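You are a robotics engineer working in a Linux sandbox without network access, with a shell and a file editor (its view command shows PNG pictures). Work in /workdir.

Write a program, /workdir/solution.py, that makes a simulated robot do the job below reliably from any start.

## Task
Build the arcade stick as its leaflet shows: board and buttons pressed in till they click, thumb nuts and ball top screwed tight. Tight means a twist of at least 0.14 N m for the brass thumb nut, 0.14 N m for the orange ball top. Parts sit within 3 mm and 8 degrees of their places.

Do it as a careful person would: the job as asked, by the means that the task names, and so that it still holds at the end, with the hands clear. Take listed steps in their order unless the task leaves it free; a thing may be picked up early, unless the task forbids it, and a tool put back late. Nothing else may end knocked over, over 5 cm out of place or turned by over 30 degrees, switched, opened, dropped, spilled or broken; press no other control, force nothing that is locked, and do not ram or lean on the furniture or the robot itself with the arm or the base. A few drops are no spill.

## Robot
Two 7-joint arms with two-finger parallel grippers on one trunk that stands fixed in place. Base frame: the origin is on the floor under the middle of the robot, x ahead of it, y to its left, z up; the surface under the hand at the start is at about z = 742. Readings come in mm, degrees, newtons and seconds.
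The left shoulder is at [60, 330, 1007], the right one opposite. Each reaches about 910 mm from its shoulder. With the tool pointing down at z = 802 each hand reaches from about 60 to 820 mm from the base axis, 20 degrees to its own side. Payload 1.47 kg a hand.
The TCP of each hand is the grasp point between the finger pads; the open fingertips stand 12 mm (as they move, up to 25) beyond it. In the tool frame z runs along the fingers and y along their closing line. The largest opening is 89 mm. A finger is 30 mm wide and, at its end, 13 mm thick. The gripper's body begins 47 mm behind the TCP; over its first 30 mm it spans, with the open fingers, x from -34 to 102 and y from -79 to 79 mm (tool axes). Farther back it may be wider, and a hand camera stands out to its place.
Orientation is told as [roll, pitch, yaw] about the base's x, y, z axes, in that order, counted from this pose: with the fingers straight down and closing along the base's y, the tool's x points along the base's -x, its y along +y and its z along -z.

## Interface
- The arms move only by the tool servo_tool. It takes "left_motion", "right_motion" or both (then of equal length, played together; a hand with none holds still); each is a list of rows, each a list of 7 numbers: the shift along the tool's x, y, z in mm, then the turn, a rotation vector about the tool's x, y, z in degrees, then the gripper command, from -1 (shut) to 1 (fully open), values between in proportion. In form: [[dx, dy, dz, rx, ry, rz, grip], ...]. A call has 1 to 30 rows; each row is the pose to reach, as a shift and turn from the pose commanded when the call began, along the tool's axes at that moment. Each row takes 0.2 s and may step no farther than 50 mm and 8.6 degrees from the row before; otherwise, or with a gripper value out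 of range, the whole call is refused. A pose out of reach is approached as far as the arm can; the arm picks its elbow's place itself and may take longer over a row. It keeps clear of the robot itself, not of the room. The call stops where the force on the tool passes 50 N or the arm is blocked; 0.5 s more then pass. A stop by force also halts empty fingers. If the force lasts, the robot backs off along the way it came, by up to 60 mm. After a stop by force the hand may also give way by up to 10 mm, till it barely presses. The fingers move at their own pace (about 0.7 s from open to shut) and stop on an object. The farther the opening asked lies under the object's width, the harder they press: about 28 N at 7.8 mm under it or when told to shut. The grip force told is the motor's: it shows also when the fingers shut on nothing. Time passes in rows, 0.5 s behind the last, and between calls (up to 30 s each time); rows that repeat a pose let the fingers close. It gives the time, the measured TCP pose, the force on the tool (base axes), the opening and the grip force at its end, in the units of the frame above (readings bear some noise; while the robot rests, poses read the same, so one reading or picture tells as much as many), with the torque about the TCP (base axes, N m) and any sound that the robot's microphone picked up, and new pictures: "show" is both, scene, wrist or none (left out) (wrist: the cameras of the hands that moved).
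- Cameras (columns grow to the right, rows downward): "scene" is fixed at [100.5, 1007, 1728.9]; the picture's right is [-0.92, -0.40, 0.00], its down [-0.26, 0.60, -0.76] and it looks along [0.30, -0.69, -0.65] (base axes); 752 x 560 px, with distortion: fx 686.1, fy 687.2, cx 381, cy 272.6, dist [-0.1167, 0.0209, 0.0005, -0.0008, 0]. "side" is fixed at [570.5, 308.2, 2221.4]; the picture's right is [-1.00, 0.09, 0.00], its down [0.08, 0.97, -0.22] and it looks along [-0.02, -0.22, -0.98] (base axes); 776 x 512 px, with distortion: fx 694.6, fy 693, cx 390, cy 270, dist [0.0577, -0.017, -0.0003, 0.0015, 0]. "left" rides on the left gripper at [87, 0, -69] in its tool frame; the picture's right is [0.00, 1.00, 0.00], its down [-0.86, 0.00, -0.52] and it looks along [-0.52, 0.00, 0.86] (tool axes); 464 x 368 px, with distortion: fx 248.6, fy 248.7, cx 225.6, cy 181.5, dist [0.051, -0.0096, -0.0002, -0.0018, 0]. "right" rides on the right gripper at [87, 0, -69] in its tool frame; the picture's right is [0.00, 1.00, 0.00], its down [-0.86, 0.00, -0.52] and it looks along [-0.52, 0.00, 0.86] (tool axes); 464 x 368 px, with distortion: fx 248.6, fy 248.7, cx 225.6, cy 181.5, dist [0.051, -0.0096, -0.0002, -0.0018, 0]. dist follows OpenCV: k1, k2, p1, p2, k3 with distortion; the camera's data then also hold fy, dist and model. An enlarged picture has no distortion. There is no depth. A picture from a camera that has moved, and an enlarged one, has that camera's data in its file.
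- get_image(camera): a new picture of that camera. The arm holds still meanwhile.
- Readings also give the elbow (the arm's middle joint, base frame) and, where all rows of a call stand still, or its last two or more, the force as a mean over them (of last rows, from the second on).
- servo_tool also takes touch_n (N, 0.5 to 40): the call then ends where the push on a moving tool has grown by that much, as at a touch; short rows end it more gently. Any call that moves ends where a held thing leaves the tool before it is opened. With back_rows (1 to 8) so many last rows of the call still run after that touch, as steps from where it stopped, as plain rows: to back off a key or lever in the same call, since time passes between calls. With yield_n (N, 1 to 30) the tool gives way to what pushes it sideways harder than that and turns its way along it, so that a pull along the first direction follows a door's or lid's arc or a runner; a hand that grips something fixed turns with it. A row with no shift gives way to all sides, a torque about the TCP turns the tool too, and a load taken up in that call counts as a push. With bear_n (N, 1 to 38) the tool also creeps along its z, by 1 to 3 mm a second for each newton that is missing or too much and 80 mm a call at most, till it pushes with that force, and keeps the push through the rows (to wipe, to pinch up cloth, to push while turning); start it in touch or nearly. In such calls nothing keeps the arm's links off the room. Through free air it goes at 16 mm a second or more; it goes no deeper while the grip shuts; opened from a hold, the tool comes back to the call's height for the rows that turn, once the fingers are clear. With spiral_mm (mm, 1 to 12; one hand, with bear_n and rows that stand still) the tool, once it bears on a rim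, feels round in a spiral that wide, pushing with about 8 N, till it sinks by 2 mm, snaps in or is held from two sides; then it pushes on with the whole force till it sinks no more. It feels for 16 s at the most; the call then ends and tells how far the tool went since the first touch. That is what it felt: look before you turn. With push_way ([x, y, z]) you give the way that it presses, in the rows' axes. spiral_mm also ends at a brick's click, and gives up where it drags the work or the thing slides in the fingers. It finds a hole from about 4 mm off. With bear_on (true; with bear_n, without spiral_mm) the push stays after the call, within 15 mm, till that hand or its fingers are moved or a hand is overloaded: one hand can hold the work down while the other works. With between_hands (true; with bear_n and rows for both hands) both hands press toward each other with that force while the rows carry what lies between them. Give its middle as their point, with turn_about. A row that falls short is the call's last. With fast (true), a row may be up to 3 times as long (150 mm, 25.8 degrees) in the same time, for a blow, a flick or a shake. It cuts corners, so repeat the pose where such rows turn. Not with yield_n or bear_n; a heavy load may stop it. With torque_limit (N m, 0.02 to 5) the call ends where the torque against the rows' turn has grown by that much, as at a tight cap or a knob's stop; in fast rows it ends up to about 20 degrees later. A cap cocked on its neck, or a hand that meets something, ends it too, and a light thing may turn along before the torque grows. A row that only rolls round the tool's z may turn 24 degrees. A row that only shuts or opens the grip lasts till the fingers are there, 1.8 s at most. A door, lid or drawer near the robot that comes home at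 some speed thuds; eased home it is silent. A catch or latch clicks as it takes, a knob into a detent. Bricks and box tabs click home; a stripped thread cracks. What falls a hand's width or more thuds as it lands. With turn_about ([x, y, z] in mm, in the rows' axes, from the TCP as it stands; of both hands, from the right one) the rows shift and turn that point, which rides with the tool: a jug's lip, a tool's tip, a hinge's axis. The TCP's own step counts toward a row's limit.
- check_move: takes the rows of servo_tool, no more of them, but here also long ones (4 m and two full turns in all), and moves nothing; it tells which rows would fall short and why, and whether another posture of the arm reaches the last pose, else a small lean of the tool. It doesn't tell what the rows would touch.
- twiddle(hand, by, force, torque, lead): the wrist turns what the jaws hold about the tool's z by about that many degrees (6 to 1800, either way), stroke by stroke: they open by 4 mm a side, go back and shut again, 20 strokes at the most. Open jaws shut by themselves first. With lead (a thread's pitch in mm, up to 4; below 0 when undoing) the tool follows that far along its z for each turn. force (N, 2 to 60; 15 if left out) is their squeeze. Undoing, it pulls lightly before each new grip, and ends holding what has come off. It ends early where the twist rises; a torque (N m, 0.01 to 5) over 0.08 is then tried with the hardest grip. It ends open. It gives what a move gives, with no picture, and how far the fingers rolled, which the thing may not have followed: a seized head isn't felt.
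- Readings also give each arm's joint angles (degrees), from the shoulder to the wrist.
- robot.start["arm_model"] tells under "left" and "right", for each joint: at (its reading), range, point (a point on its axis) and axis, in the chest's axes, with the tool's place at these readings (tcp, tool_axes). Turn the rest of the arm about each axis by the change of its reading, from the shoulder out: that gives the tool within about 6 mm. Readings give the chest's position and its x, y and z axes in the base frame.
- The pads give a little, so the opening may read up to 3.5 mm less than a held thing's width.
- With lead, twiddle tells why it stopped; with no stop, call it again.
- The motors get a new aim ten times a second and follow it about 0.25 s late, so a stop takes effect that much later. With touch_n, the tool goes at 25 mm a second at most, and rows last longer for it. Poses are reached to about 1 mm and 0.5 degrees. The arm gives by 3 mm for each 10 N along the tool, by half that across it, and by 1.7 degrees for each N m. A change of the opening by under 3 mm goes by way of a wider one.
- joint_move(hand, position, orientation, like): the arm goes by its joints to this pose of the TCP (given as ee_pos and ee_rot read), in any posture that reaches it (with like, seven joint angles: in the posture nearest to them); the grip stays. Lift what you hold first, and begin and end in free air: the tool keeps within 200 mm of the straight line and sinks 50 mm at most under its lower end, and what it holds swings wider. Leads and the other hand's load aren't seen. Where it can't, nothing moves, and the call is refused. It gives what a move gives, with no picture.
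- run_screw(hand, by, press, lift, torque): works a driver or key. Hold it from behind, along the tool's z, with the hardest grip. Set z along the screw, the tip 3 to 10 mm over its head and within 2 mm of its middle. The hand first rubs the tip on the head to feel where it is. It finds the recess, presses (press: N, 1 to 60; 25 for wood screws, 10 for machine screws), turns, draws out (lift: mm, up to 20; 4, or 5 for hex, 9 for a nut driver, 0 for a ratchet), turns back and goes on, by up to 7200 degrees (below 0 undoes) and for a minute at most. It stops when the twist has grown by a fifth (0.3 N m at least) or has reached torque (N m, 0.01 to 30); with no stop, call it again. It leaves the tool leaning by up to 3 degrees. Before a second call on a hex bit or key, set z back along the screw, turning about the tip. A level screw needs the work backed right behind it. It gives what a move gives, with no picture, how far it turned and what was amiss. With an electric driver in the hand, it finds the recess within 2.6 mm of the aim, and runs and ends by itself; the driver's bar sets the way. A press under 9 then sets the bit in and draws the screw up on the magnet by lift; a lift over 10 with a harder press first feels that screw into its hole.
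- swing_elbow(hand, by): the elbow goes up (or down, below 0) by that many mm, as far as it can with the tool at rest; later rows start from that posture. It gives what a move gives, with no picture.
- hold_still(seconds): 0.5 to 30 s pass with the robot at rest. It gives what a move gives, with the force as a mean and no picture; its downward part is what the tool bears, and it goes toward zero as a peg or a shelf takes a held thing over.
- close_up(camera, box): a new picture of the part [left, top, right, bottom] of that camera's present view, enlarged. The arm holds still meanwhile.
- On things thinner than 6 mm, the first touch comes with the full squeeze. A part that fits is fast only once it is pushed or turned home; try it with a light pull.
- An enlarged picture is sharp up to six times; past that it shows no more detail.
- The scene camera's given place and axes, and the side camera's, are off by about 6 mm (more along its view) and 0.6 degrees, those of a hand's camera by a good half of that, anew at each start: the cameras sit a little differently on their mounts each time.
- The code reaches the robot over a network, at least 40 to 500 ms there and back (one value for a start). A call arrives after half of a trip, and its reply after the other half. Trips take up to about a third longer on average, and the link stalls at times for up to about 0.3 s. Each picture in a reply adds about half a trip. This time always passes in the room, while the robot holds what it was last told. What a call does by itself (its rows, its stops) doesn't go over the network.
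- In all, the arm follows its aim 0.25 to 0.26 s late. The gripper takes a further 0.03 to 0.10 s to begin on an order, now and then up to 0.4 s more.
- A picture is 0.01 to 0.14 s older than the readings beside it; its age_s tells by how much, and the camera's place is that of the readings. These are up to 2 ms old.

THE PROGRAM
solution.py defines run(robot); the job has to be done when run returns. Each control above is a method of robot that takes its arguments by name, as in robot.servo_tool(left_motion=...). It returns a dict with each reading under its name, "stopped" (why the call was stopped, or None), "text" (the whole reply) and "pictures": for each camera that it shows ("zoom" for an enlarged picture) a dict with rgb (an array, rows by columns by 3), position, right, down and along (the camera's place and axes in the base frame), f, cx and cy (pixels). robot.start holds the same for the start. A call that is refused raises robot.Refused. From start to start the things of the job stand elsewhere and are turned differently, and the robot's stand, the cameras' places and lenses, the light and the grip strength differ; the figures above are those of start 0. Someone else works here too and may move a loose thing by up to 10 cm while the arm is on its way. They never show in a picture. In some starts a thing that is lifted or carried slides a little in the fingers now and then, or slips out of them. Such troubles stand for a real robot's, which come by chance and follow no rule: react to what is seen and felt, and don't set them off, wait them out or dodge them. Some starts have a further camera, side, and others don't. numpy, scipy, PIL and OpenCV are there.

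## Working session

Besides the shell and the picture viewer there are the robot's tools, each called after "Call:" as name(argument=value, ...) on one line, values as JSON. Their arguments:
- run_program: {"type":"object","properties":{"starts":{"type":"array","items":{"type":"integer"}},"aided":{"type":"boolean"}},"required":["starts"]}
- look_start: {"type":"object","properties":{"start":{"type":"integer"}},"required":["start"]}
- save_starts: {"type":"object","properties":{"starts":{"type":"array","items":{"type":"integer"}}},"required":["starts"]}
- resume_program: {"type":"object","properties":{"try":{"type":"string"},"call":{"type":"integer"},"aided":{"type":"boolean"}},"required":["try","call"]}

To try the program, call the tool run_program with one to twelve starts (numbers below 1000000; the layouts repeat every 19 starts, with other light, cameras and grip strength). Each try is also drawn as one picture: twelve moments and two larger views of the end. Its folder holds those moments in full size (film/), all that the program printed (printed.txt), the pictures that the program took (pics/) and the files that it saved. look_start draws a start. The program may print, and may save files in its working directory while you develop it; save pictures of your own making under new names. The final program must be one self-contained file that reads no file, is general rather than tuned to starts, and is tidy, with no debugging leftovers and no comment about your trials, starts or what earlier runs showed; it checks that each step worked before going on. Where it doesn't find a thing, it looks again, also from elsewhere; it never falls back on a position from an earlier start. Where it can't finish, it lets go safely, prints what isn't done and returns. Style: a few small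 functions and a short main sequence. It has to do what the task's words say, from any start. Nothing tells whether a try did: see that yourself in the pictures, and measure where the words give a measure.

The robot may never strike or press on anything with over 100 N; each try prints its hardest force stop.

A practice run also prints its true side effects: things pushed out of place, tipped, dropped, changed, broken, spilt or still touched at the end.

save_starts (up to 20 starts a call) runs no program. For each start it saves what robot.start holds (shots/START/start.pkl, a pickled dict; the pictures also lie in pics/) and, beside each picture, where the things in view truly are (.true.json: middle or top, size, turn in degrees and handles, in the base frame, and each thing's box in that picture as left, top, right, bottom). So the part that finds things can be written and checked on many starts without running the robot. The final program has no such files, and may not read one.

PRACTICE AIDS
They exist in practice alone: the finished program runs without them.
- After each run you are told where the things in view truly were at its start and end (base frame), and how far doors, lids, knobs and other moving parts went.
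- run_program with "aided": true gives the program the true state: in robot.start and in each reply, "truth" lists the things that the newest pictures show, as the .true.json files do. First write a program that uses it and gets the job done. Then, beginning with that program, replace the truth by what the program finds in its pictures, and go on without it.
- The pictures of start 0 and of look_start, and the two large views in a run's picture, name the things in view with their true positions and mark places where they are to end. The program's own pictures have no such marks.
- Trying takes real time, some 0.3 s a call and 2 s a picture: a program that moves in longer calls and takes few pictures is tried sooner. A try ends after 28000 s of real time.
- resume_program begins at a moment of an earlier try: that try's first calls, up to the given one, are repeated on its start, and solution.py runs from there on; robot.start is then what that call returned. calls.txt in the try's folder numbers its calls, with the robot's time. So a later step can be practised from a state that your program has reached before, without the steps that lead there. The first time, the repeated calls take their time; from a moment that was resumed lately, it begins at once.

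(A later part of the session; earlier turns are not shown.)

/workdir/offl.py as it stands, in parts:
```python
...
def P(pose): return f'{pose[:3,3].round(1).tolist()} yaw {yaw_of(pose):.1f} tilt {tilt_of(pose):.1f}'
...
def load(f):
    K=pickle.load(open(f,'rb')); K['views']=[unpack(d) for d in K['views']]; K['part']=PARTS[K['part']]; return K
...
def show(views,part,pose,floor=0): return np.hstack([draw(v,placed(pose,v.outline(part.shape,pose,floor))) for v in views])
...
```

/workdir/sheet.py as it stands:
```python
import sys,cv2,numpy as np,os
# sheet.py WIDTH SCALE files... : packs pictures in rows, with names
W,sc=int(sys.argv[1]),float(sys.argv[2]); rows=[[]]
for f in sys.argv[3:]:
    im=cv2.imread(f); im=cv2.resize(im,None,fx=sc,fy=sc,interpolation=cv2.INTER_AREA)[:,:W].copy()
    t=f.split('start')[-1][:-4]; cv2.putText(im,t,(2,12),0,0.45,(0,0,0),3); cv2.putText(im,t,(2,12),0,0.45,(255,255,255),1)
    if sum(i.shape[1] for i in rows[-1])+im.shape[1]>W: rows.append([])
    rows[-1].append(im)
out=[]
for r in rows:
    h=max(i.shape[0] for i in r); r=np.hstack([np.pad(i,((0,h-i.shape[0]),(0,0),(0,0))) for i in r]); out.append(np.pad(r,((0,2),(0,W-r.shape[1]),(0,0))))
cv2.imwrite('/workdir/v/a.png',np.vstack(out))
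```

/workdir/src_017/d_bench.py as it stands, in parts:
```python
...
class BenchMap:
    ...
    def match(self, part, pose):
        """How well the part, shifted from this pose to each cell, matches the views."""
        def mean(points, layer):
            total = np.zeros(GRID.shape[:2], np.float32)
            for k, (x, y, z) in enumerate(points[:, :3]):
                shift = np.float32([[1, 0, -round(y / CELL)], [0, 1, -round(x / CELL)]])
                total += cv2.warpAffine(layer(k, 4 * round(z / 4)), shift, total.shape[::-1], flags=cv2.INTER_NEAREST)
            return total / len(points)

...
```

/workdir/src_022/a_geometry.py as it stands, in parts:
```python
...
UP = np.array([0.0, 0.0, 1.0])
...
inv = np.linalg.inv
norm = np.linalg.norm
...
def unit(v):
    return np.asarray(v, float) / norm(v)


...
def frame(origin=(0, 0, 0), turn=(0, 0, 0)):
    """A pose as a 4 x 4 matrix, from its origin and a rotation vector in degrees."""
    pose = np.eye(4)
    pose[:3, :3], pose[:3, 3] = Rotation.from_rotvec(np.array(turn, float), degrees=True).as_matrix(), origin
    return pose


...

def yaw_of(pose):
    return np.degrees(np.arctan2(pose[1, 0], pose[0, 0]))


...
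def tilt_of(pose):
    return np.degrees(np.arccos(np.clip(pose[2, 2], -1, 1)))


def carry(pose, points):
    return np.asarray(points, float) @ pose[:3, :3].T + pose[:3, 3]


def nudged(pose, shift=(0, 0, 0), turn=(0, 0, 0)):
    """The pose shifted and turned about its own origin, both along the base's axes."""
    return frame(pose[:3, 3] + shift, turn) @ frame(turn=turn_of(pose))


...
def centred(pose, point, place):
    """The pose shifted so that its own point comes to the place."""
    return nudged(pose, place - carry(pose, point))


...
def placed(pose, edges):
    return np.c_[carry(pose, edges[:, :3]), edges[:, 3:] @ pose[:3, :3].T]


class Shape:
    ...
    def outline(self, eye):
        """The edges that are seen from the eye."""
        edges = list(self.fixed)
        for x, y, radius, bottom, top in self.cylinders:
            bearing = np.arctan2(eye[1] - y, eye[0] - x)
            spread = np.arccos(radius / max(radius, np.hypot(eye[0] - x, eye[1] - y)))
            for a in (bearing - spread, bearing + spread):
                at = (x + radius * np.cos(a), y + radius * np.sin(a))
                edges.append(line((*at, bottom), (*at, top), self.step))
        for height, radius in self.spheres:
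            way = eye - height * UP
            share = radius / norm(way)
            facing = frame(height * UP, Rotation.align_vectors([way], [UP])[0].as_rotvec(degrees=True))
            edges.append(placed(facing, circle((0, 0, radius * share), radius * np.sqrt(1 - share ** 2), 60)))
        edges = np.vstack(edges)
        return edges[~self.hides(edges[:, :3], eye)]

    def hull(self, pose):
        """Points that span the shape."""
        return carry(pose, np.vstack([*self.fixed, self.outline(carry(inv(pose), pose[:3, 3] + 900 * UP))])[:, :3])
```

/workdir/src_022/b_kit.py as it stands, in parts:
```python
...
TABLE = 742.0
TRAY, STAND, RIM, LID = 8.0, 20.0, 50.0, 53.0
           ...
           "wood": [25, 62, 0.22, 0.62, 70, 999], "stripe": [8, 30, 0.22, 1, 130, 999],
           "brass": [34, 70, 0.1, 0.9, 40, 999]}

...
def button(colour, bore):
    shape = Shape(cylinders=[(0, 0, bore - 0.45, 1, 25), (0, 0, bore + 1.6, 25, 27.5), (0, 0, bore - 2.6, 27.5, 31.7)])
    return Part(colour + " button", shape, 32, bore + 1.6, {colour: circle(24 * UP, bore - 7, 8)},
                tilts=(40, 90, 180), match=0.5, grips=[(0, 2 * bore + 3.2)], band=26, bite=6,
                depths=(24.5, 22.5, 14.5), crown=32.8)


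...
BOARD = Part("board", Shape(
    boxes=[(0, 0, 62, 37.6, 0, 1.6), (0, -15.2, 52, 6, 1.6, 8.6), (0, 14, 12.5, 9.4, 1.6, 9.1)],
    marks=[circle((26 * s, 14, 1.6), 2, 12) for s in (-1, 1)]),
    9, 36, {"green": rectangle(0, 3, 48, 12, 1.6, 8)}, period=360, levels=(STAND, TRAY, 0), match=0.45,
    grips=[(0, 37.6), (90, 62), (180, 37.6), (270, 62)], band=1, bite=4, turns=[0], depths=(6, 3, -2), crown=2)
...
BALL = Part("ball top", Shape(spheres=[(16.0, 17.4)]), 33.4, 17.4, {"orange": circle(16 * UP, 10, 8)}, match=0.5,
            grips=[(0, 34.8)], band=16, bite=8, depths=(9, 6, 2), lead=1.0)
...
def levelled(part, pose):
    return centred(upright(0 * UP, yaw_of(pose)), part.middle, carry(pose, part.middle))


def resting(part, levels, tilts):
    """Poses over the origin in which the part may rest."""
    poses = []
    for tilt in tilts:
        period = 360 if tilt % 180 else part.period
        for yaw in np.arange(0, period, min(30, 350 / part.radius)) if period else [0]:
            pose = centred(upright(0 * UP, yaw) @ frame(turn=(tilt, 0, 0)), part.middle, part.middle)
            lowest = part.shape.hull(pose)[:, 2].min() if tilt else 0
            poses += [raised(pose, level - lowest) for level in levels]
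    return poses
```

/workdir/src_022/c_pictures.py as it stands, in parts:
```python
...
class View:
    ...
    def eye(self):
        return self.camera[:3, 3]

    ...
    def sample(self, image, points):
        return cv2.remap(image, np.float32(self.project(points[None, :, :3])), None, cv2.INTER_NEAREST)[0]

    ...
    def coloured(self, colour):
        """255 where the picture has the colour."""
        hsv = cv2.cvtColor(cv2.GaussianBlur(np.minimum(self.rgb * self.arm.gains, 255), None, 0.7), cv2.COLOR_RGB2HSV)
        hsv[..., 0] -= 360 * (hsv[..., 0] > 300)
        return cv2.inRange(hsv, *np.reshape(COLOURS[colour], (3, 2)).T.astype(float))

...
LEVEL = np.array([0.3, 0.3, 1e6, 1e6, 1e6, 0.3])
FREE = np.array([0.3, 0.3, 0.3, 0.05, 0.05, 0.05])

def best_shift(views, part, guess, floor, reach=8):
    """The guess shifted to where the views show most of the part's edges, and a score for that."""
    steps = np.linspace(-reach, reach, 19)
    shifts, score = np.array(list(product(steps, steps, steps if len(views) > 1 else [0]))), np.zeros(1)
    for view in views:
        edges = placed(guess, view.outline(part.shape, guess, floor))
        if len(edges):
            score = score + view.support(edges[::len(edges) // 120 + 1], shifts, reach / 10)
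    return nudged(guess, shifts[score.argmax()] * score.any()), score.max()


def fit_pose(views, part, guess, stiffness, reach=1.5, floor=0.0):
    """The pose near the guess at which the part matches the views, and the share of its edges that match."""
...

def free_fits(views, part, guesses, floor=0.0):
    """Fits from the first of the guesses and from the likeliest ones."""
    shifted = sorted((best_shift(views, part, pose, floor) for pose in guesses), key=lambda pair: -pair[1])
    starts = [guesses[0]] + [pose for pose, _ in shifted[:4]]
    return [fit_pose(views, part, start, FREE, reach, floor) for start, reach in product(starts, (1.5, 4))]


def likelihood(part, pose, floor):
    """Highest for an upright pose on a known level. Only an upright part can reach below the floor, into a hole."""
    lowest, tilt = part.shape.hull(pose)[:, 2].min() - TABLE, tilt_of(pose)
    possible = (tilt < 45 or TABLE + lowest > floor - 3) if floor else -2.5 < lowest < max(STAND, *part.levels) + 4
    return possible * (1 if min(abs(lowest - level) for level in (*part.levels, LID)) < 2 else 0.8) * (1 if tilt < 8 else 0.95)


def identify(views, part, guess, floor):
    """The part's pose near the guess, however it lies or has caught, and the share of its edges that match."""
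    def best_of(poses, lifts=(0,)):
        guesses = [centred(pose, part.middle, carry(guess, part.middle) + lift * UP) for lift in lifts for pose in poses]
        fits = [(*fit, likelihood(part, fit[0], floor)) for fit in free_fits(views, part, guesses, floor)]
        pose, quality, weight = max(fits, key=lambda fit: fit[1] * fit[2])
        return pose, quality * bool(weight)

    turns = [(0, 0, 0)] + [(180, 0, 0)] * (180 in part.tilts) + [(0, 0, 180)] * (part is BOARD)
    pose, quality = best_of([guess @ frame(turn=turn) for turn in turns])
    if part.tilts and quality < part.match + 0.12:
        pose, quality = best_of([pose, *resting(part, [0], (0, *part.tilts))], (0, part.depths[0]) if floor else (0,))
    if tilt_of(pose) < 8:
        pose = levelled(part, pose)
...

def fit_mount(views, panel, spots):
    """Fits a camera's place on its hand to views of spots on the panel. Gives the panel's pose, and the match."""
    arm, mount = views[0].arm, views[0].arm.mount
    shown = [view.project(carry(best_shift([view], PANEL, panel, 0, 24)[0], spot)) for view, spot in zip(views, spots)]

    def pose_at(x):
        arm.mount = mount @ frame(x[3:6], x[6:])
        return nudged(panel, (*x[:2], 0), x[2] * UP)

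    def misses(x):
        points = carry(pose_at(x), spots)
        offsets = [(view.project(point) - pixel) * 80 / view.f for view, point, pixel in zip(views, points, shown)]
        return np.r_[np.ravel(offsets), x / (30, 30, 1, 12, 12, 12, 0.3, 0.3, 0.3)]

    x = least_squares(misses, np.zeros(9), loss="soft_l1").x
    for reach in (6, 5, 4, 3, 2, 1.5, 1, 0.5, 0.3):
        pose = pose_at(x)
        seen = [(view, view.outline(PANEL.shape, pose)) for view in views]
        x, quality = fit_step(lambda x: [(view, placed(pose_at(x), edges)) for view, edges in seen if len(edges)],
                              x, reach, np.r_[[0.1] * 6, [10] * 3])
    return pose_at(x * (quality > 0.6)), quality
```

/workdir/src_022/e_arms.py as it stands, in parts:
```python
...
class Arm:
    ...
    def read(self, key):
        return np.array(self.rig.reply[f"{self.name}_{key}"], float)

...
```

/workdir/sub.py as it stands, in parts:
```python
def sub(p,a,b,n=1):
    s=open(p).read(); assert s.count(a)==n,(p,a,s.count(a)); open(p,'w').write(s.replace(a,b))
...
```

```bash
cd /workdir && ls runs/022_start{7,8,9}/*_id_ball.jpg; python3 sheet.py 1860 0.5 $(ls runs/022_start{7,8,9}/*_id_ball.jpg) runs/022_start15/k0{7,8}*_id_white.jpg $(ls runs/022_start7/*_id_dust.jpg | tail -4); for s in 7 8 9; do awk '/^STEP 4 /{f=1} f' runs/022_start$s/log.txt | grep -E "_id_|DROP" | cut -c1-110; done; grep -E "_id_white|_id_blue" runs/022_start15/log.txt | cut -c1-100
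```

```text
runs/022_start7/k055_id_ball.jpg
runs/022_start7/k060_id_ball.jpg
runs/022_start7/k061_id_ball.jpg
runs/022_start7/k079_id_ball.jpg
runs/022_start7/k085_id_ball.jpg
runs/022_start7/k087_id_ball.jpg
runs/022_start7/k088_id_ball.jpg
runs/022_start7/k096_id_ball.jpg
runs/022_start8/k074_id_ball.jpg
runs/022_start8/k077_id_ball.jpg
runs/022_start8/k082_id_ball.jpg
runs/022_start8/k088_id_ball.jpg
runs/022_start8/k090_id_ball.jpg
runs/022_start9/k054_id_ball.jpg
runs/022_start9/k059_id_ball.jpg
runs/022_start9/k060_id_ball.jpg
runs/022_start9/k078_id_ball.jpg
runs/022_start9/k080_id_ball.jpg
runs/022_start9/k081_id_ball.jpg
  k055_id_ball q 0.90 [598.8, 287.05, 750.0] yaw -0.0 tilt 0.0 moved [0.8, -0.95, -0.0]
DROP ball top [595.66, 288.51, 810.58] yaw 134.9 tilt 4.3
  k060_id_ball q 0.00 [591.73, 278.3, 744.52] yaw -0.0 tilt 0.0 moved [-7.07, -8.75, -5.48]
  k061_id_ball q 0.86 [624.19, 294.33, 742.0] yaw -0.0 tilt 0.0 moved [0.19, 0.33, -8.0]
  k079_id_ball q 0.88 [366.99, -44.61, 832.17] yaw 92.4 tilt 0.0 moved [-0.43, 0.53, 5.87] in case [-80.7, -4.
  k085_id_ball q 0.00 [366.7, -48.72, 834.9] yaw 122.6 tilt 0.0 moved [-0.42, -3.42, 8.6] in case [-76.3, -5.0
  k087_id_ball q 0.19 [371.41, -35.37, 819.69] yaw 122.6 tilt 0.0 moved [4.3, 9.92, -6.61] in case [-89.4, 0.4
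  k088_id_ball q 0.71 [364.71, 101.82, 742.0] yaw -0.0 tilt 0.0 moved [0.71, -0.18, 0.0]
  k096_id_ball q 0.00 [368.46, -47.83, 830.52] yaw -57.2 tilt 0.0 moved [1.51, -2.58, 4.22] in case [-77.3, -3
  k074_id_ball q 0.94 [821.74, 188.71, 742.0] yaw -0.1 tilt 0.0 moved [5.74, 0.71, -8.0]
  k077_id_ball q 0.95 [520.17, -121.81, 742.0] yaw 75.3 tilt 0.0 moved [0.15, 0.11, -0.0]
DROP ball top [520.75, -114.86, 826.07] yaw 14.9 tilt 10.6
  k082_id_ball q 0.98 [522.87, -119.24, 742.0] yaw 75.2 tilt 0.0 moved [2.7, 2.57, 0.0]
  k088_id_ball q 0.97 [401.69, -216.29, 825.81] yaw -88.5 tilt 0.0 moved [0.24, 0.11, -0.49] in case [-80.1, -
  k090_id_ball q 0.98 [401.87, -216.03, 821.7] yaw -88.7 tilt 0.0 moved [-0.06, 0.57, -0.6] in case [-80.6, -4
  k054_id_ball q 0.98 [471.07, 151.55, 742.0] yaw -0.1 tilt 0.0 moved [1.07, -0.45, -8.0]
DROP ball top [463.95, 102.99, 839.89] yaw -43.4 tilt 20.7
  k059_id_ball q 0.00 [478.35, 142.08, 747.65] yaw -0.1 tilt 0.0 moved [7.28, -9.47, 5.65]
  k060_id_ball q 0.90 [494.45, 112.05, 742.0] yaw -0.0 tilt 0.0 moved [-1.55, 0.05, -8.0]
  k078_id_ball q 0.28 [408.82, -249.76, 819.79] yaw 48.8 tilt 0.0 moved [-3.61, -4.38, -6.51] in case [-75.8, 
  k080_id_ball q 0.26 [404.99, -247.49, 819.56] yaw 48.8 tilt 0.0 moved [-7.44, -2.11, -6.74] in case [-78.2, 
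  k081_id_ball q 0.89 [402.97, -263.83, 795.93] yaw -0.1 tilt 0.0 moved [-1.03, 2.17, 0.93] in case [-62.1, -1
  k052_id_blue q 0.84 [482.38, -158.67, 742.0] yaw 0.1 tilt 0.0 moved [0.38, -0.67, 0.0]
  k057_id_blue q 0.00 [482.38, -158.67, 742.0] yaw 0.1 tilt 0.0 moved [-0.0, -0.0, -0.0]
  k058_id_blue q 0.55 [417.51, -113.26, 772.74] yaw 5.6 tilt 142.4 moved [-4.49, 6.74, 30.74]
  k061_id_blue q 0.69 [417.85, -112.72, 773.13] yaw 6.8 tilt 137.2 moved [0.34, 0.54, 0.39]
  k064_id_blue q 0.62 [417.98, -112.82, 774.27] yaw 5.7 tilt 139.9 moved [0.13, -0.1, 1.14]
  k066_id_white q 0.86 [510.35, -225.99, 742.0] yaw 0.0 tilt 0.0 moved [0.35, 2.01, 0.0]
  k071_id_white q 0.19 [517.48, -241.76, 754.27] yaw -124.1 tilt 89.0 moved [7.14, -15.77, 12.27]
  k072_id_white q 0.00 [707.54, 508.13, 793.34] yaw -0.1 tilt 8.2 moved [-0.46, 2.13, -1.66]
  k073_id_white q 0.24 [332.31, -272.32, 788.6] yaw -154.8 tilt 41.7 moved [4.31, -12.32, -6.4] in c
  k074_id_white q 0.00 [708.68, 537.06, 794.32] yaw 0.1 tilt 0.0 moved [0.68, 1.06, -0.68]
  k076_id_white q 0.30 [500.18, -224.9, 774.15] yaw 1.6 tilt 156.4 moved [-10.16, 1.09, 32.15]
  k077_id_white q 0.64 [494.43, -226.4, 755.83] yaw -126.5 tilt 90.0 moved [1.89, -0.47, 0.23]
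  k080_id_white q 0.63 [493.73, -226.42, 753.87] yaw -127.4 tilt 85.0 moved [-0.7, -0.02, -1.96]
```

View /workdir/v/a.png

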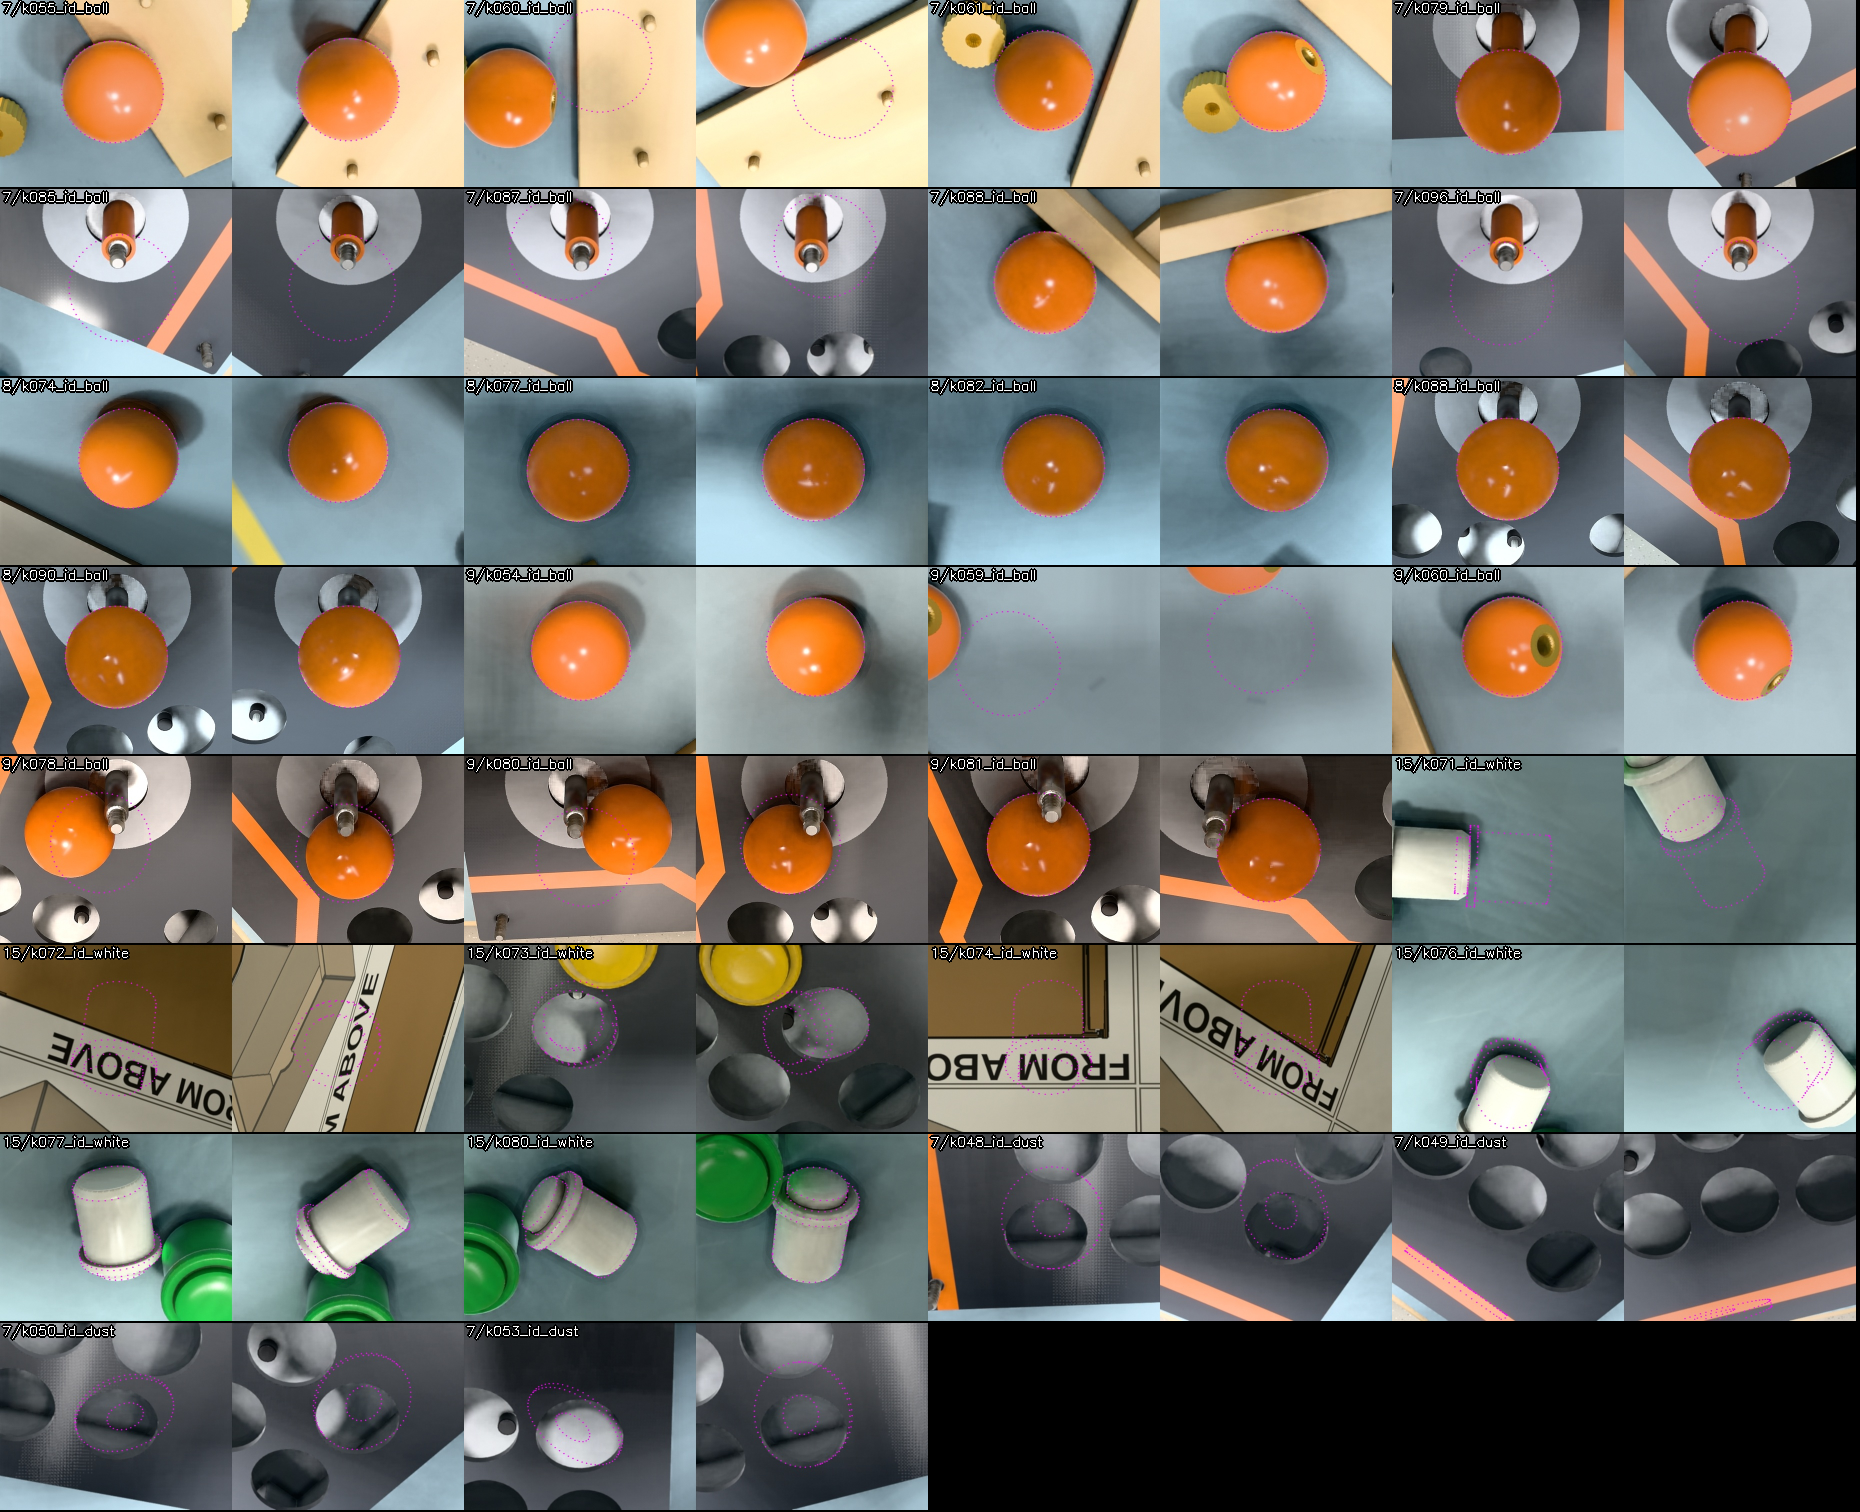

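```bash
cd /workdir && cat sub.py t15.py && cat > ed4.py <<'E'
exec(open('sub.py').read())
sub(A,'''        return carry(pose, np.vstack([*self.fixed, self.outline(carry(inv(pose), pose[:3, 3] + 900 * UP))])[:, :3])
''','''        corners = carry(pose, np.vstack(self.fixed)[:, :3])
        ways = np.array([unit(way) for way in product(range(-2, 3), repeat=3) if any(way)])
        return np.vstack([corners, *[carry(pose, height * UP) + radius * ways for height, radius in self.spheres]])
''') if 0 else None
sub(C,'''def best_shift(views, part, guess, floor, reach=8):
    """The guess shifted to where the views show most of the part's edges, and a score for that."""
    steps = np.linspace(-reach, reach, 19)
    shifts, score = np.array(list(product(steps, steps, steps if len(views) > 1 else [0]))), np.zeros(1)
''','''def best_shift(views, part, guess, floor, reach=8):
    """The guess shifted to where the views show most of the part's edges, and a score for that."""
    steps = np.linspace(-reach, reach, 19)
    shifts, score = np.array(list(product(steps, steps, steps[abs(steps) <= 8 * (len(views) > 1) + 0.1]))), np.zeros(1)
''')
sub(C,'''def free_fits(views, part, guesses, floor=0.0):
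    """Fits from the first of the guesses and from the likeliest ones."""
    shifted = sorted((best_shift(views, part, pose, floor) for pose in guesses), key=lambda pair: -pair[1])
    starts = [guesses[0]] + [pose for pose, _ in shifted[:4]]
''','''def free_fits(views, part, guesses, floor=0.0, reaches=(8,)):
    """Fits from the first of the guesses, and from the likeliest ones after a search with each reach in turn."""
    starts = guesses
    for reach, count in zip(reaches[::-1], (16, 5)[-len(reaches):]):
        shifted = sorted((best_shift(views, part, pose, floor, reach) for pose in starts), key=lambda pair: -pair[1])
        starts = [pose for pose, _ in shifted[:count]]
    starts = [guesses[0], *starts]
''')
sub(C,'''    def best_of(poses, lifts=(0,)):
        guesses = [centred(pose, part.middle, carry(guess, part.middle) + lift * UP) for lift in lifts for pose in poses]
        fits = [(*fit, likelihood(part, fit[0], floor)) for fit in free_fits(views, part, guesses, floor)]
        pose, quality, weight = max(fits, key=lambda fit: fit[1] * fit[2])
        return pose, quality * bool(weight)

    turns = [(0, 0, 0)] + [(180, 0, 0)] * (180 in part.tilts) + [(0, 0, 180)] * (part is BOARD)
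    pose, quality = best_of([guess @ frame(turn=turn) for turn in turns])
    if part.tilts and quality < part.match + 0.12:
        pose, quality = best_of([pose, *resting(part, [0], (0, *part.tilts))], (0, part.depths[0]) if floor else (0,))
''','''    def best_of(guesses, *reaches):
        fits = [(*fit, likelihood(part, fit[0], floor)) for fit in free_fits(views, part, guesses, floor, reaches)]
        pose, quality, weight = max(fits, key=lambda fit: fit[1] * fit[2])
        return pose, quality * bool(weight)

    middle = carry(guess, part.middle)
    turns = [(0, 0, 0)] + [(180, 0, 0)] * (180 in part.tilts) + [(0, 0, 180)] * (part is BOARD)
    pose, quality = best_of([centred(guess @ frame(turn=turn), part.middle, middle) for turn in turns], 8)
    if quality < part.match + 0.2 and part.radius < 50:
        poses = [nudged(way, (*middle[:2], floor or TABLE + 4)) for way in resting(part, [0], (0, *part.tilts))]
        poses += [centred(way, part.middle, middle + lift * UP) for way in poses for lift in (0, part.depths[0]) if floor]
        pose, quality = best_of([pose, *poses], 5, 22)
''')
E
python3 ed4.py && cat > t18.py <<'E'
exec(open('offl.py').read())
from multiprocessing import Pool
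def go(f):
    K=load(f); t=time.process_time(); pose,q=identify(K['views'],K['part'],K['guess'],K['floor'])
    n=f.split('start')[1][:-4]; cv2.imwrite('/tmp/id/start'+n.replace('/','_')+'.jpg',show(K['views'],K['part'],pose))
    return f"{n} old {K['q']:.2f} new {q:.2f} {P(pose)} moved {norm((carry(pose,K['part'].middle)-carry(K['guess'],K['part'].middle))):.0f} {time.process_time()-t:.0f}s"
os.makedirs('/tmp/id',exist_ok=True)
F=[f for a in sys.argv[1:] for f in sorted(glob.glob('runs/0%s_start%s/k%03d_id_*.pkl'%(*a.split(':')[:2],int(a.split(':')[2]))))]
for r in Pool(2).imap(go,F): print(r,flush=True)
E
time OMP_NUM_THREADS=1 OPENBLAS_NUM_THREADS=1 python3 t18.py 22:3:56 22:3:58 22:4:79 22:10:94 22:4:54 22:10:99 22:8:25 22:8:27 22:8:46 22:8:37 22:15:58 22:15:61 22:15:76 22:15:71 22:2:37 22:3:64 22:9:59 22:7:60
```

```text
def sub(p,a,b,n=1):
    s=open(p).read(); assert s.count(a)==n,(p,a,s.count(a)); open(p,'w').write(s.replace(a,b))
A,B,C,D,E_,F='src/a_geometry.py','src/b_kit.py','src/c_pictures.py','src/d_bench.py','src/e_arms.py','src/f_job.py'
exec(open('offl.py').read())
from multiprocessing import Pool
def go(f):
    K=load(f); t=time.process_time(); p,q=identify(K['views'],K['part'],K['guess'],K['floor']); 
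    return f,K['q'],q,K['pose'],p,time.process_time()-t,K['part'].name
fs=sorted(sum((glob.glob(g) for g in sys.argv[1:]),[]))
R=Pool(2).map(go,fs)
same=[r for r in R if norm((r[3]-r[4])[:3,3])<0.5 and r[1]>0.5]
for n in {r[6] for r in same}: print(n,'same',sum(r[6]==n for r in same),np.percentile([(r[1],r[2]) for r in same if r[6]==n],[0,10,50,100],axis=0).T.tolist().__repr__()[:0],np.round(np.percentile([(r[1],r[2]) for r in same if r[6]==n],[0,10,50,100],axis=0).T,2).tolist())
low=[r for r in R if r[2]<0.4 and r[1]<0.5]; print('low',len(low),'max cpu',max(r[5] for r in R))
for r in R:
    if not any(r is s for s in same+low): print(r[0][5:-4],f'{r[1]:.2f}->{r[2]:.2f}',P(r[3]),'->',P(r[4]),f'{r[5]:.0f}s')
3/k056_id_thumb old 0.28 new 0.72 [448.3, 49.0, 754.3] yaw -0.0 tilt 179.7 moved 16 6s
3/k058_id_thumb old 0.43 new 0.77 [448.2, 49.3, 754.0] yaw -0.0 tilt 179.6 moved 17 7s
4/k079_id_thumb old 0.38 new 0.50 [555.0, 17.5, 744.0] yaw 123.8 tilt 36.0 moved 2 6s
10/k094_id_thumb old 0.40 new 0.88 [482.0, -43.9, 742.0] yaw -0.0 tilt 0.0 moved 20 6s
4/k054_id_thumb old 0.35 new 0.84 [517.1, -49.9, 754.1] yaw -0.0 tilt 179.8 moved 16 6s
10/k099_id_thumb old 0.38 new 0.89 [482.0, -43.8, 742.0] yaw -0.0 tilt 0.0 moved 20 6s
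8/k025_id_sleeve old 0.37 new 0.88 [508.5, -9.7, 747.8] yaw 156.0 tilt 90.6 moved 17 5s
8/k027_id_sleeve old 0.41 new 0.90 [508.4, -9.5, 748.2] yaw 156.1 tilt 89.5 moved 17 6s
8/k046_id_sleeve old 0.39 new 0.92 [477.2, 26.7, 748.4] yaw 6.3 tilt 90.3 moved 17 4s
8/k037_id_sleeve old 0.52 new 0.90 [481.1, 3.5, 746.8] yaw 8.6 tilt 90.2 moved 17 6s
15/k058_id_blue old 0.55 new 0.41 [429.1, -129.6, 752.6] yaw -134.5 tilt 40.2 moved 7 5s
15/k061_id_blue old 0.69 new 0.68 [417.7, -112.7, 772.9] yaw 7.1 tilt 136.7 moved 2 7s
15/k076_id_white old 0.30 new 0.47 [494.4, -226.6, 752.6] yaw -127.1 tilt 80.6 moved 30 4s
15/k071_id_white old 0.19 new 0.29 [481.0, -227.0, 758.4] yaw 153.5 tilt 90.3 moved 26 5s
2/k037_id_board old 0.39 new 0.78 [567.1, -21.9, 742.0] yaw -61.1 tilt 0.0 moved 19 6s
3/k064_id_thumb old 0.33 new 0.85 [594.3, 366.8, 750.0] yaw -30.2 tilt 0.0 moved 19 6s
9/k059_id_ball old 0.00 new 0.00 [464.4, 129.4, 742.0] yaw -0.0 tilt 0.0 moved 23 1s
7/k060_id_ball old 0.00 new 0.86 [623.8, 294.3, 742.0] yaw -0.0 tilt 0.0 moved 27 1s
real	0m49.617s
user	1m34.267s
sys	0m0.814s
```

```bash
cd /workdir && cat > t19.py <<'E'
exec(open('offl.py').read())
K=load(glob.glob('runs/022_start4/k079_id*.pkl')[0]); part=K['part']; V=K['views']; middle=carry(K['guess'],part.middle); print(middle)
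poses=[nudged(way,(*middle[:2],TABLE+4)) for way in resting(part,[0],(0,*part.tilts))]
S=sorted((best_shift(V,part,p,0,22) for p in poses),key=lambda p:-p[1])
for p,s in S[:16]:
    p2,s2=best_shift(V,part,p,0,5); f=[fit_pose(V,part,p2,FREE,r) for r in (1.5,4)]
    print(round(float(s)),carry(p,part.middle).round(0),round(yaw_of(p)),round(tilt_of(p)),'|',round(float(s2)),carry(p2,part.middle).round(0),[(round(q,2),round(yaw_of(x)),round(tilt_of(x))) for x,q in f])
E
python3 t19.py
```

```text
[556.  20. 748.]
456 [556.  20. 747.] 0 0 | 301 [555.  22. 747.] [(np.float64(0.33), 0, 9), (np.float64(0.34), 0, 6)]
455 [558.  20. 748.] -90 40 | 337 [560.  20. 746.] [(np.float64(0.37), -89, 45), (np.float64(0.32), -95, 61)]
444 [558.  18. 748.] -120 40 | 349 [558.  19. 748.] [(np.float64(0.39), -119, 44), (np.float64(0.36), -108, 63)]
443 [558.  18. 748.] -150 40 | 315 [557.  20. 752.] [(np.float64(0.34), -149, 43), (np.float64(0.34), -131, 56)]
441 [556.  22. 753.] -60 40 | 324 [557.  21. 752.] [(np.float64(0.35), -57, 45), (np.float64(0.4), -53, 46)]
436 [556.  20. 750.] 180 40 | 320 [559.  19. 747.] [(np.float64(0.36), -172, 47), (np.float64(0.4), -167, 46)]
432 [556.  22. 754.] 0 180 | 321 [555.  21. 756.] [(np.float64(0.37), 0, 178), (np.float64(0.38), 0, 170)]
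430 [558.  22. 749.] -60 90 | 313 [559.  21. 751.] [(np.float64(0.81), -73, 90), (np.float64(0.77), -74, 88)]
429 [554.  22. 755.] 120 40 | 324 [557.  20. 750.] [(np.float64(0.5), 124, 36), (np.float64(0.45), 125, 37)]
423 [556.  20. 754.] -90 90 | 308 [555.  21. 754.] [(np.float64(0.34), -90, 92), (np.float64(0.75), -74, 88)]
423 [556.  20. 753.] 150 40 | 330 [555.  20. 752.] [(np.float64(0.43), 147, 41), (np.float64(0.39), 145, 37)]
417 [556.  25. 748.] -30 40 | 309 [560.  20. 744.] [(np.float64(0.37), -29, 37), (np.float64(0.36), -37, 49)]
415 [558.  20. 749.] -120 90 | 311 [557.  20. 752.] [(np.float64(0.31), -118, 92), (np.float64(0.32), -116, 95)]
408 [556.  20. 752.] 120 90 | 315 [556.  21. 751.] [(np.float64(0.88), 107, 90), (np.float64(0.91), 107, 90)]
406 [556.  20. 749.] 60 90 | 291 [558.  21. 749.] [(np.float64(0.39), 62, 93), (np.float64(0.4), 59, 94)]
404 [554.  22. 754.] 90 90 | 291 [555.  21. 750.] [(np.float64(0.37), 88, 86), (np.float64(0.91), 107, 90)]
```

```bash
cd /workdir && cat > ed5.py <<'E'
exec(open('sub.py').read())
s=open(C).read(); a=s.index('def free_fits'); b=s.index('def fit_mount')
s=s[:a]+'''def free_fits(views, part, guesses, floor=0.0):
    """Fits from the first of the guesses as it is, and from each of them after a search round it."""
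    starts = [guesses[0]] + [best_shift(views, part, pose, floor)[0] for pose in guesses]
    return [fit_pose(views, part, start, FREE, reach, floor) for start, reach in product(starts, (1.5, 4))]


def likelihood(part, pose, floor):
    """Highest for an upright pose on a known level. Only an upright part can reach below the floor, into a hole."""
    lowest, tilt = part.shape.lowest(pose) - TABLE, tilt_of(pose)
    possible = (tilt < 45 or TABLE + lowest > floor - 3) if floor else -2.5 < lowest < max(STAND, *part.levels) + 4
    is_level = min(abs(lowest - level) for level in (*part.levels, LID)) < 2
    return possible * (1 if is_level else 0.8) * (1 if tilt < 8 else 0.95)


def tumbled(views, part, middle, floor):
    """The likeliest poses of a part that has fallen over near the point or, on the floor of the lid, has caught."""
    ways = resting(part, [0], (0, *part.tilts))
    poses = [nudged(way, (*middle[:2], floor or TABLE + TRAY / 2)) for way in ways]
    poses += [centred(way, part.middle, middle + lift * UP) for way in ways for lift in (0, part.depths[0]) if floor]
    shifted = sorted((best_shift(views, part, pose, floor, 22) for pose in poses), key=lambda pair: -pair[1])
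    return [pose for pose, _ in shifted[:16]]


def turned_to_bush(views, pose):
    """The ball's pose with its underside turned to where the views show its brass bush, if they do."""
    ways = np.array([unit(way) for way in product(range(-8, 9), repeat=3) if 7 < norm(way) <= 8])
    middle = carry(pose, BALL.middle)
    shown = np.vstack([ways[(ways @ unit(view.eye - middle) > 0.25)
                            & (view.sample(view.coloured("bush"), middle + 16.5 * ways) > 0)] for view in views])
    if len(shown) < 6 or norm(shown.mean(0)) < 0.9:
        return pose
    return centred(frame(turn=turn_between(-UP, shown.mean(0))), BALL.middle, middle)


def identify(views, part, guess, floor):
    """The part's pose near the guess, however it lies or has caught, and the share of its edges that match."""
    def best_of(guesses):
        fits = [(*fit, likelihood(part, fit[0], floor)) for fit in free_fits(views, part, guesses, floor)]
        pose, quality, weight = max(fits, key=lambda fit: fit[1] * fit[2])
        return pose, quality * bool(weight)

    middle = carry(guess, part.middle)
    turns = [(0, 0, 0)] + [(180, 0, 0)] * (180 in part.tilts) + [(0, 0, 180)] * (part is BOARD)
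    pose, quality = best_of([centred(guess @ frame(turn=turn), part.middle, middle) for turn in turns])
    if quality < part.match + 0.15 and part.radius < 50:
        pose, quality = best_of([pose, *tumbled(views, part, middle, floor)])
    if part is BALL:
        pose = turned_to_bush(views, pose)
    if tilt_of(pose) < 8:
        pose = levelled(part, pose)
        pose[2, 3] = next((TABLE + z for z in part.levels if abs(TABLE + z - pose[2, 3]) < 2), pose[2, 3])
        pose = fit_pose(views, part, pose, LEVEL, 1, floor)[0]
    for colour, spots in part.spots.items():
        share = np.mean([view.sample(view.coloured(colour), placed(pose, spots)) for view in views]) / 255
        quality *= min(1, share / 0.25)
    return pose, quality


'''+s[b:]
open(C,'w').write(s)
sub(A,'''def yaw_of(pose):''','''def turn_between(start, end):
    return Rotation.align_vectors([end], [start])[0].as_rotvec(degrees=True)


def yaw_of(pose):''')
sub(A,'frame(height * UP, Rotation.align_vectors([way], [UP])[0].as_rotvec(degrees=True))','frame(height * UP, turn_between(UP, way))')
sub(A,'''        return carry(pose, np.vstack([*self.fixed, self.outline(carry(inv(pose), pose[:3, 3] + 900 * UP))])[:, :3])
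''','''        outlines = [self.outline(carry(inv(pose), pose[:3, 3] + 9000 * way)) for way in np.eye(3) if self.spheres]
        return carry(pose, np.vstack(self.fixed + outlines)[:, :3])

    def lowest(self, pose):
        return self.hull(pose)[:, 2].min()
''')
sub(B,'part.shape.hull(pose)[:, 2].min() if tilt else 0','part.shape.lowest(pose) if tilt else 0')
sub(B,'''"brass": [34, 70, 0.1, 0.9, 40, 999]}''','''"brass": [34, 70, 0.1, 0.9, 40, 999], "bush": [38, 70, 0.4, 1, 30, 999]}''')
sub(B,'tilts=(40, 90, 180), match=0.5, grips=[(0, 2 * bore','tilts=(40, 90, 140, 180), match=0.5, grips=[(0, 2 * bore')
E
python3 ed5.py && time OMP_NUM_THREADS=1 OPENBLAS_NUM_THREADS=1 python3 t18.py 22:3:56 22:4:79 22:10:94 22:8:25 22:8:46 22:15:58 22:15:76 22:15:71 22:2:37 22:7:55 22:7:60 22:7:61 22:7:79 22:7:88 22:8:74 22:8:77 22:8:88 22:9:54 22:9:60 22:9:78 22:9:81
```

```text
3/k056_id_thumb old 0.28 new 0.71 [448.3, 49.0, 754.3] yaw -0.0 tilt 179.5 moved 16 7s
4/k079_id_thumb old 0.38 new 0.91 [549.4, 18.4, 752.6] yaw 107.1 tilt 89.6 moved 5 8s
10/k094_id_thumb old 0.40 new 0.91 [482.0, -43.9, 742.0] yaw 60.1 tilt 0.0 moved 20 7s
8/k025_id_sleeve old 0.37 new 0.89 [508.5, -9.7, 747.8] yaw 156.0 tilt 90.6 moved 17 6s
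8/k046_id_sleeve old 0.39 new 0.93 [477.2, 26.8, 748.4] yaw 6.3 tilt 90.3 moved 17 5s
15/k058_id_blue old 0.55 new 0.76 [417.4, -112.6, 773.3] yaw 12.6 tilt 136.7 moved 4 8s
15/k076_id_white old 0.30 new 0.38 [499.2, -224.9, 773.4] yaw 1.8 tilt 155.5 moved 18 7s
15/k071_id_white old 0.19 new 0.39 [481.7, -210.0, 775.5] yaw 44.3 tilt 150.9 moved 27 6s
2/k037_id_board old 0.39 new 0.79 [567.1, -21.8, 742.0] yaw -61.1 tilt 0.0 moved 19 7s
7/k055_id_ball old 0.90 new 0.90 [598.8, 287.1, 750.0] yaw -0.0 tilt 0.0 moved 1 1s
7/k060_id_ball old 0.00 new 0.85 [623.8, 294.3, 742.0] yaw -0.0 tilt 0.0 moved 27 2s
7/k061_id_ball old 0.86 new 0.84 [607.6, 295.8, 763.7] yaw 140.2 tilt 101.8 moved 6 1s
7/k079_id_ball old 0.88 new 0.85 [367.0, -44.6, 832.2] yaw 92.4 tilt 0.0 moved 6 1s
7/k088_id_ball old 0.71 new 0.71 [364.7, 101.8, 742.0] yaw -0.0 tilt 0.0 moved 1 1s
8/k074_id_ball old 0.94 new 0.97 [821.7, 188.7, 742.0] yaw -0.1 tilt 0.0 moved 10 1s
8/k077_id_ball old 0.95 new 0.96 [520.1, -121.8, 742.0] yaw 75.3 tilt 0.0 moved 0 0s
8/k088_id_ball old 0.97 new 0.97 [401.7, -216.3, 825.8] yaw -88.5 tilt 0.0 moved 1 1s
9/k054_id_ball old 0.98 new 0.98 [471.1, 151.6, 742.0] yaw -0.1 tilt 0.0 moved 8 1s
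9/k060_id_ball old 0.90 new 0.87 [481.8, 108.4, 770.0] yaw -144.3 tilt 127.0 moved 7 0s
9/k078_id_ball old 0.28 new 0.91 [402.8, -264.0, 796.1] yaw -0.1 tilt 0.0 moved 37 1s
9/k081_id_ball old 0.89 new 0.92 [403.0, -263.8, 795.9] yaw -0.1 tilt 0.0 moved 3 1s
real	0m37.398s
user	1m11.438s
sys	0m0.898s
```

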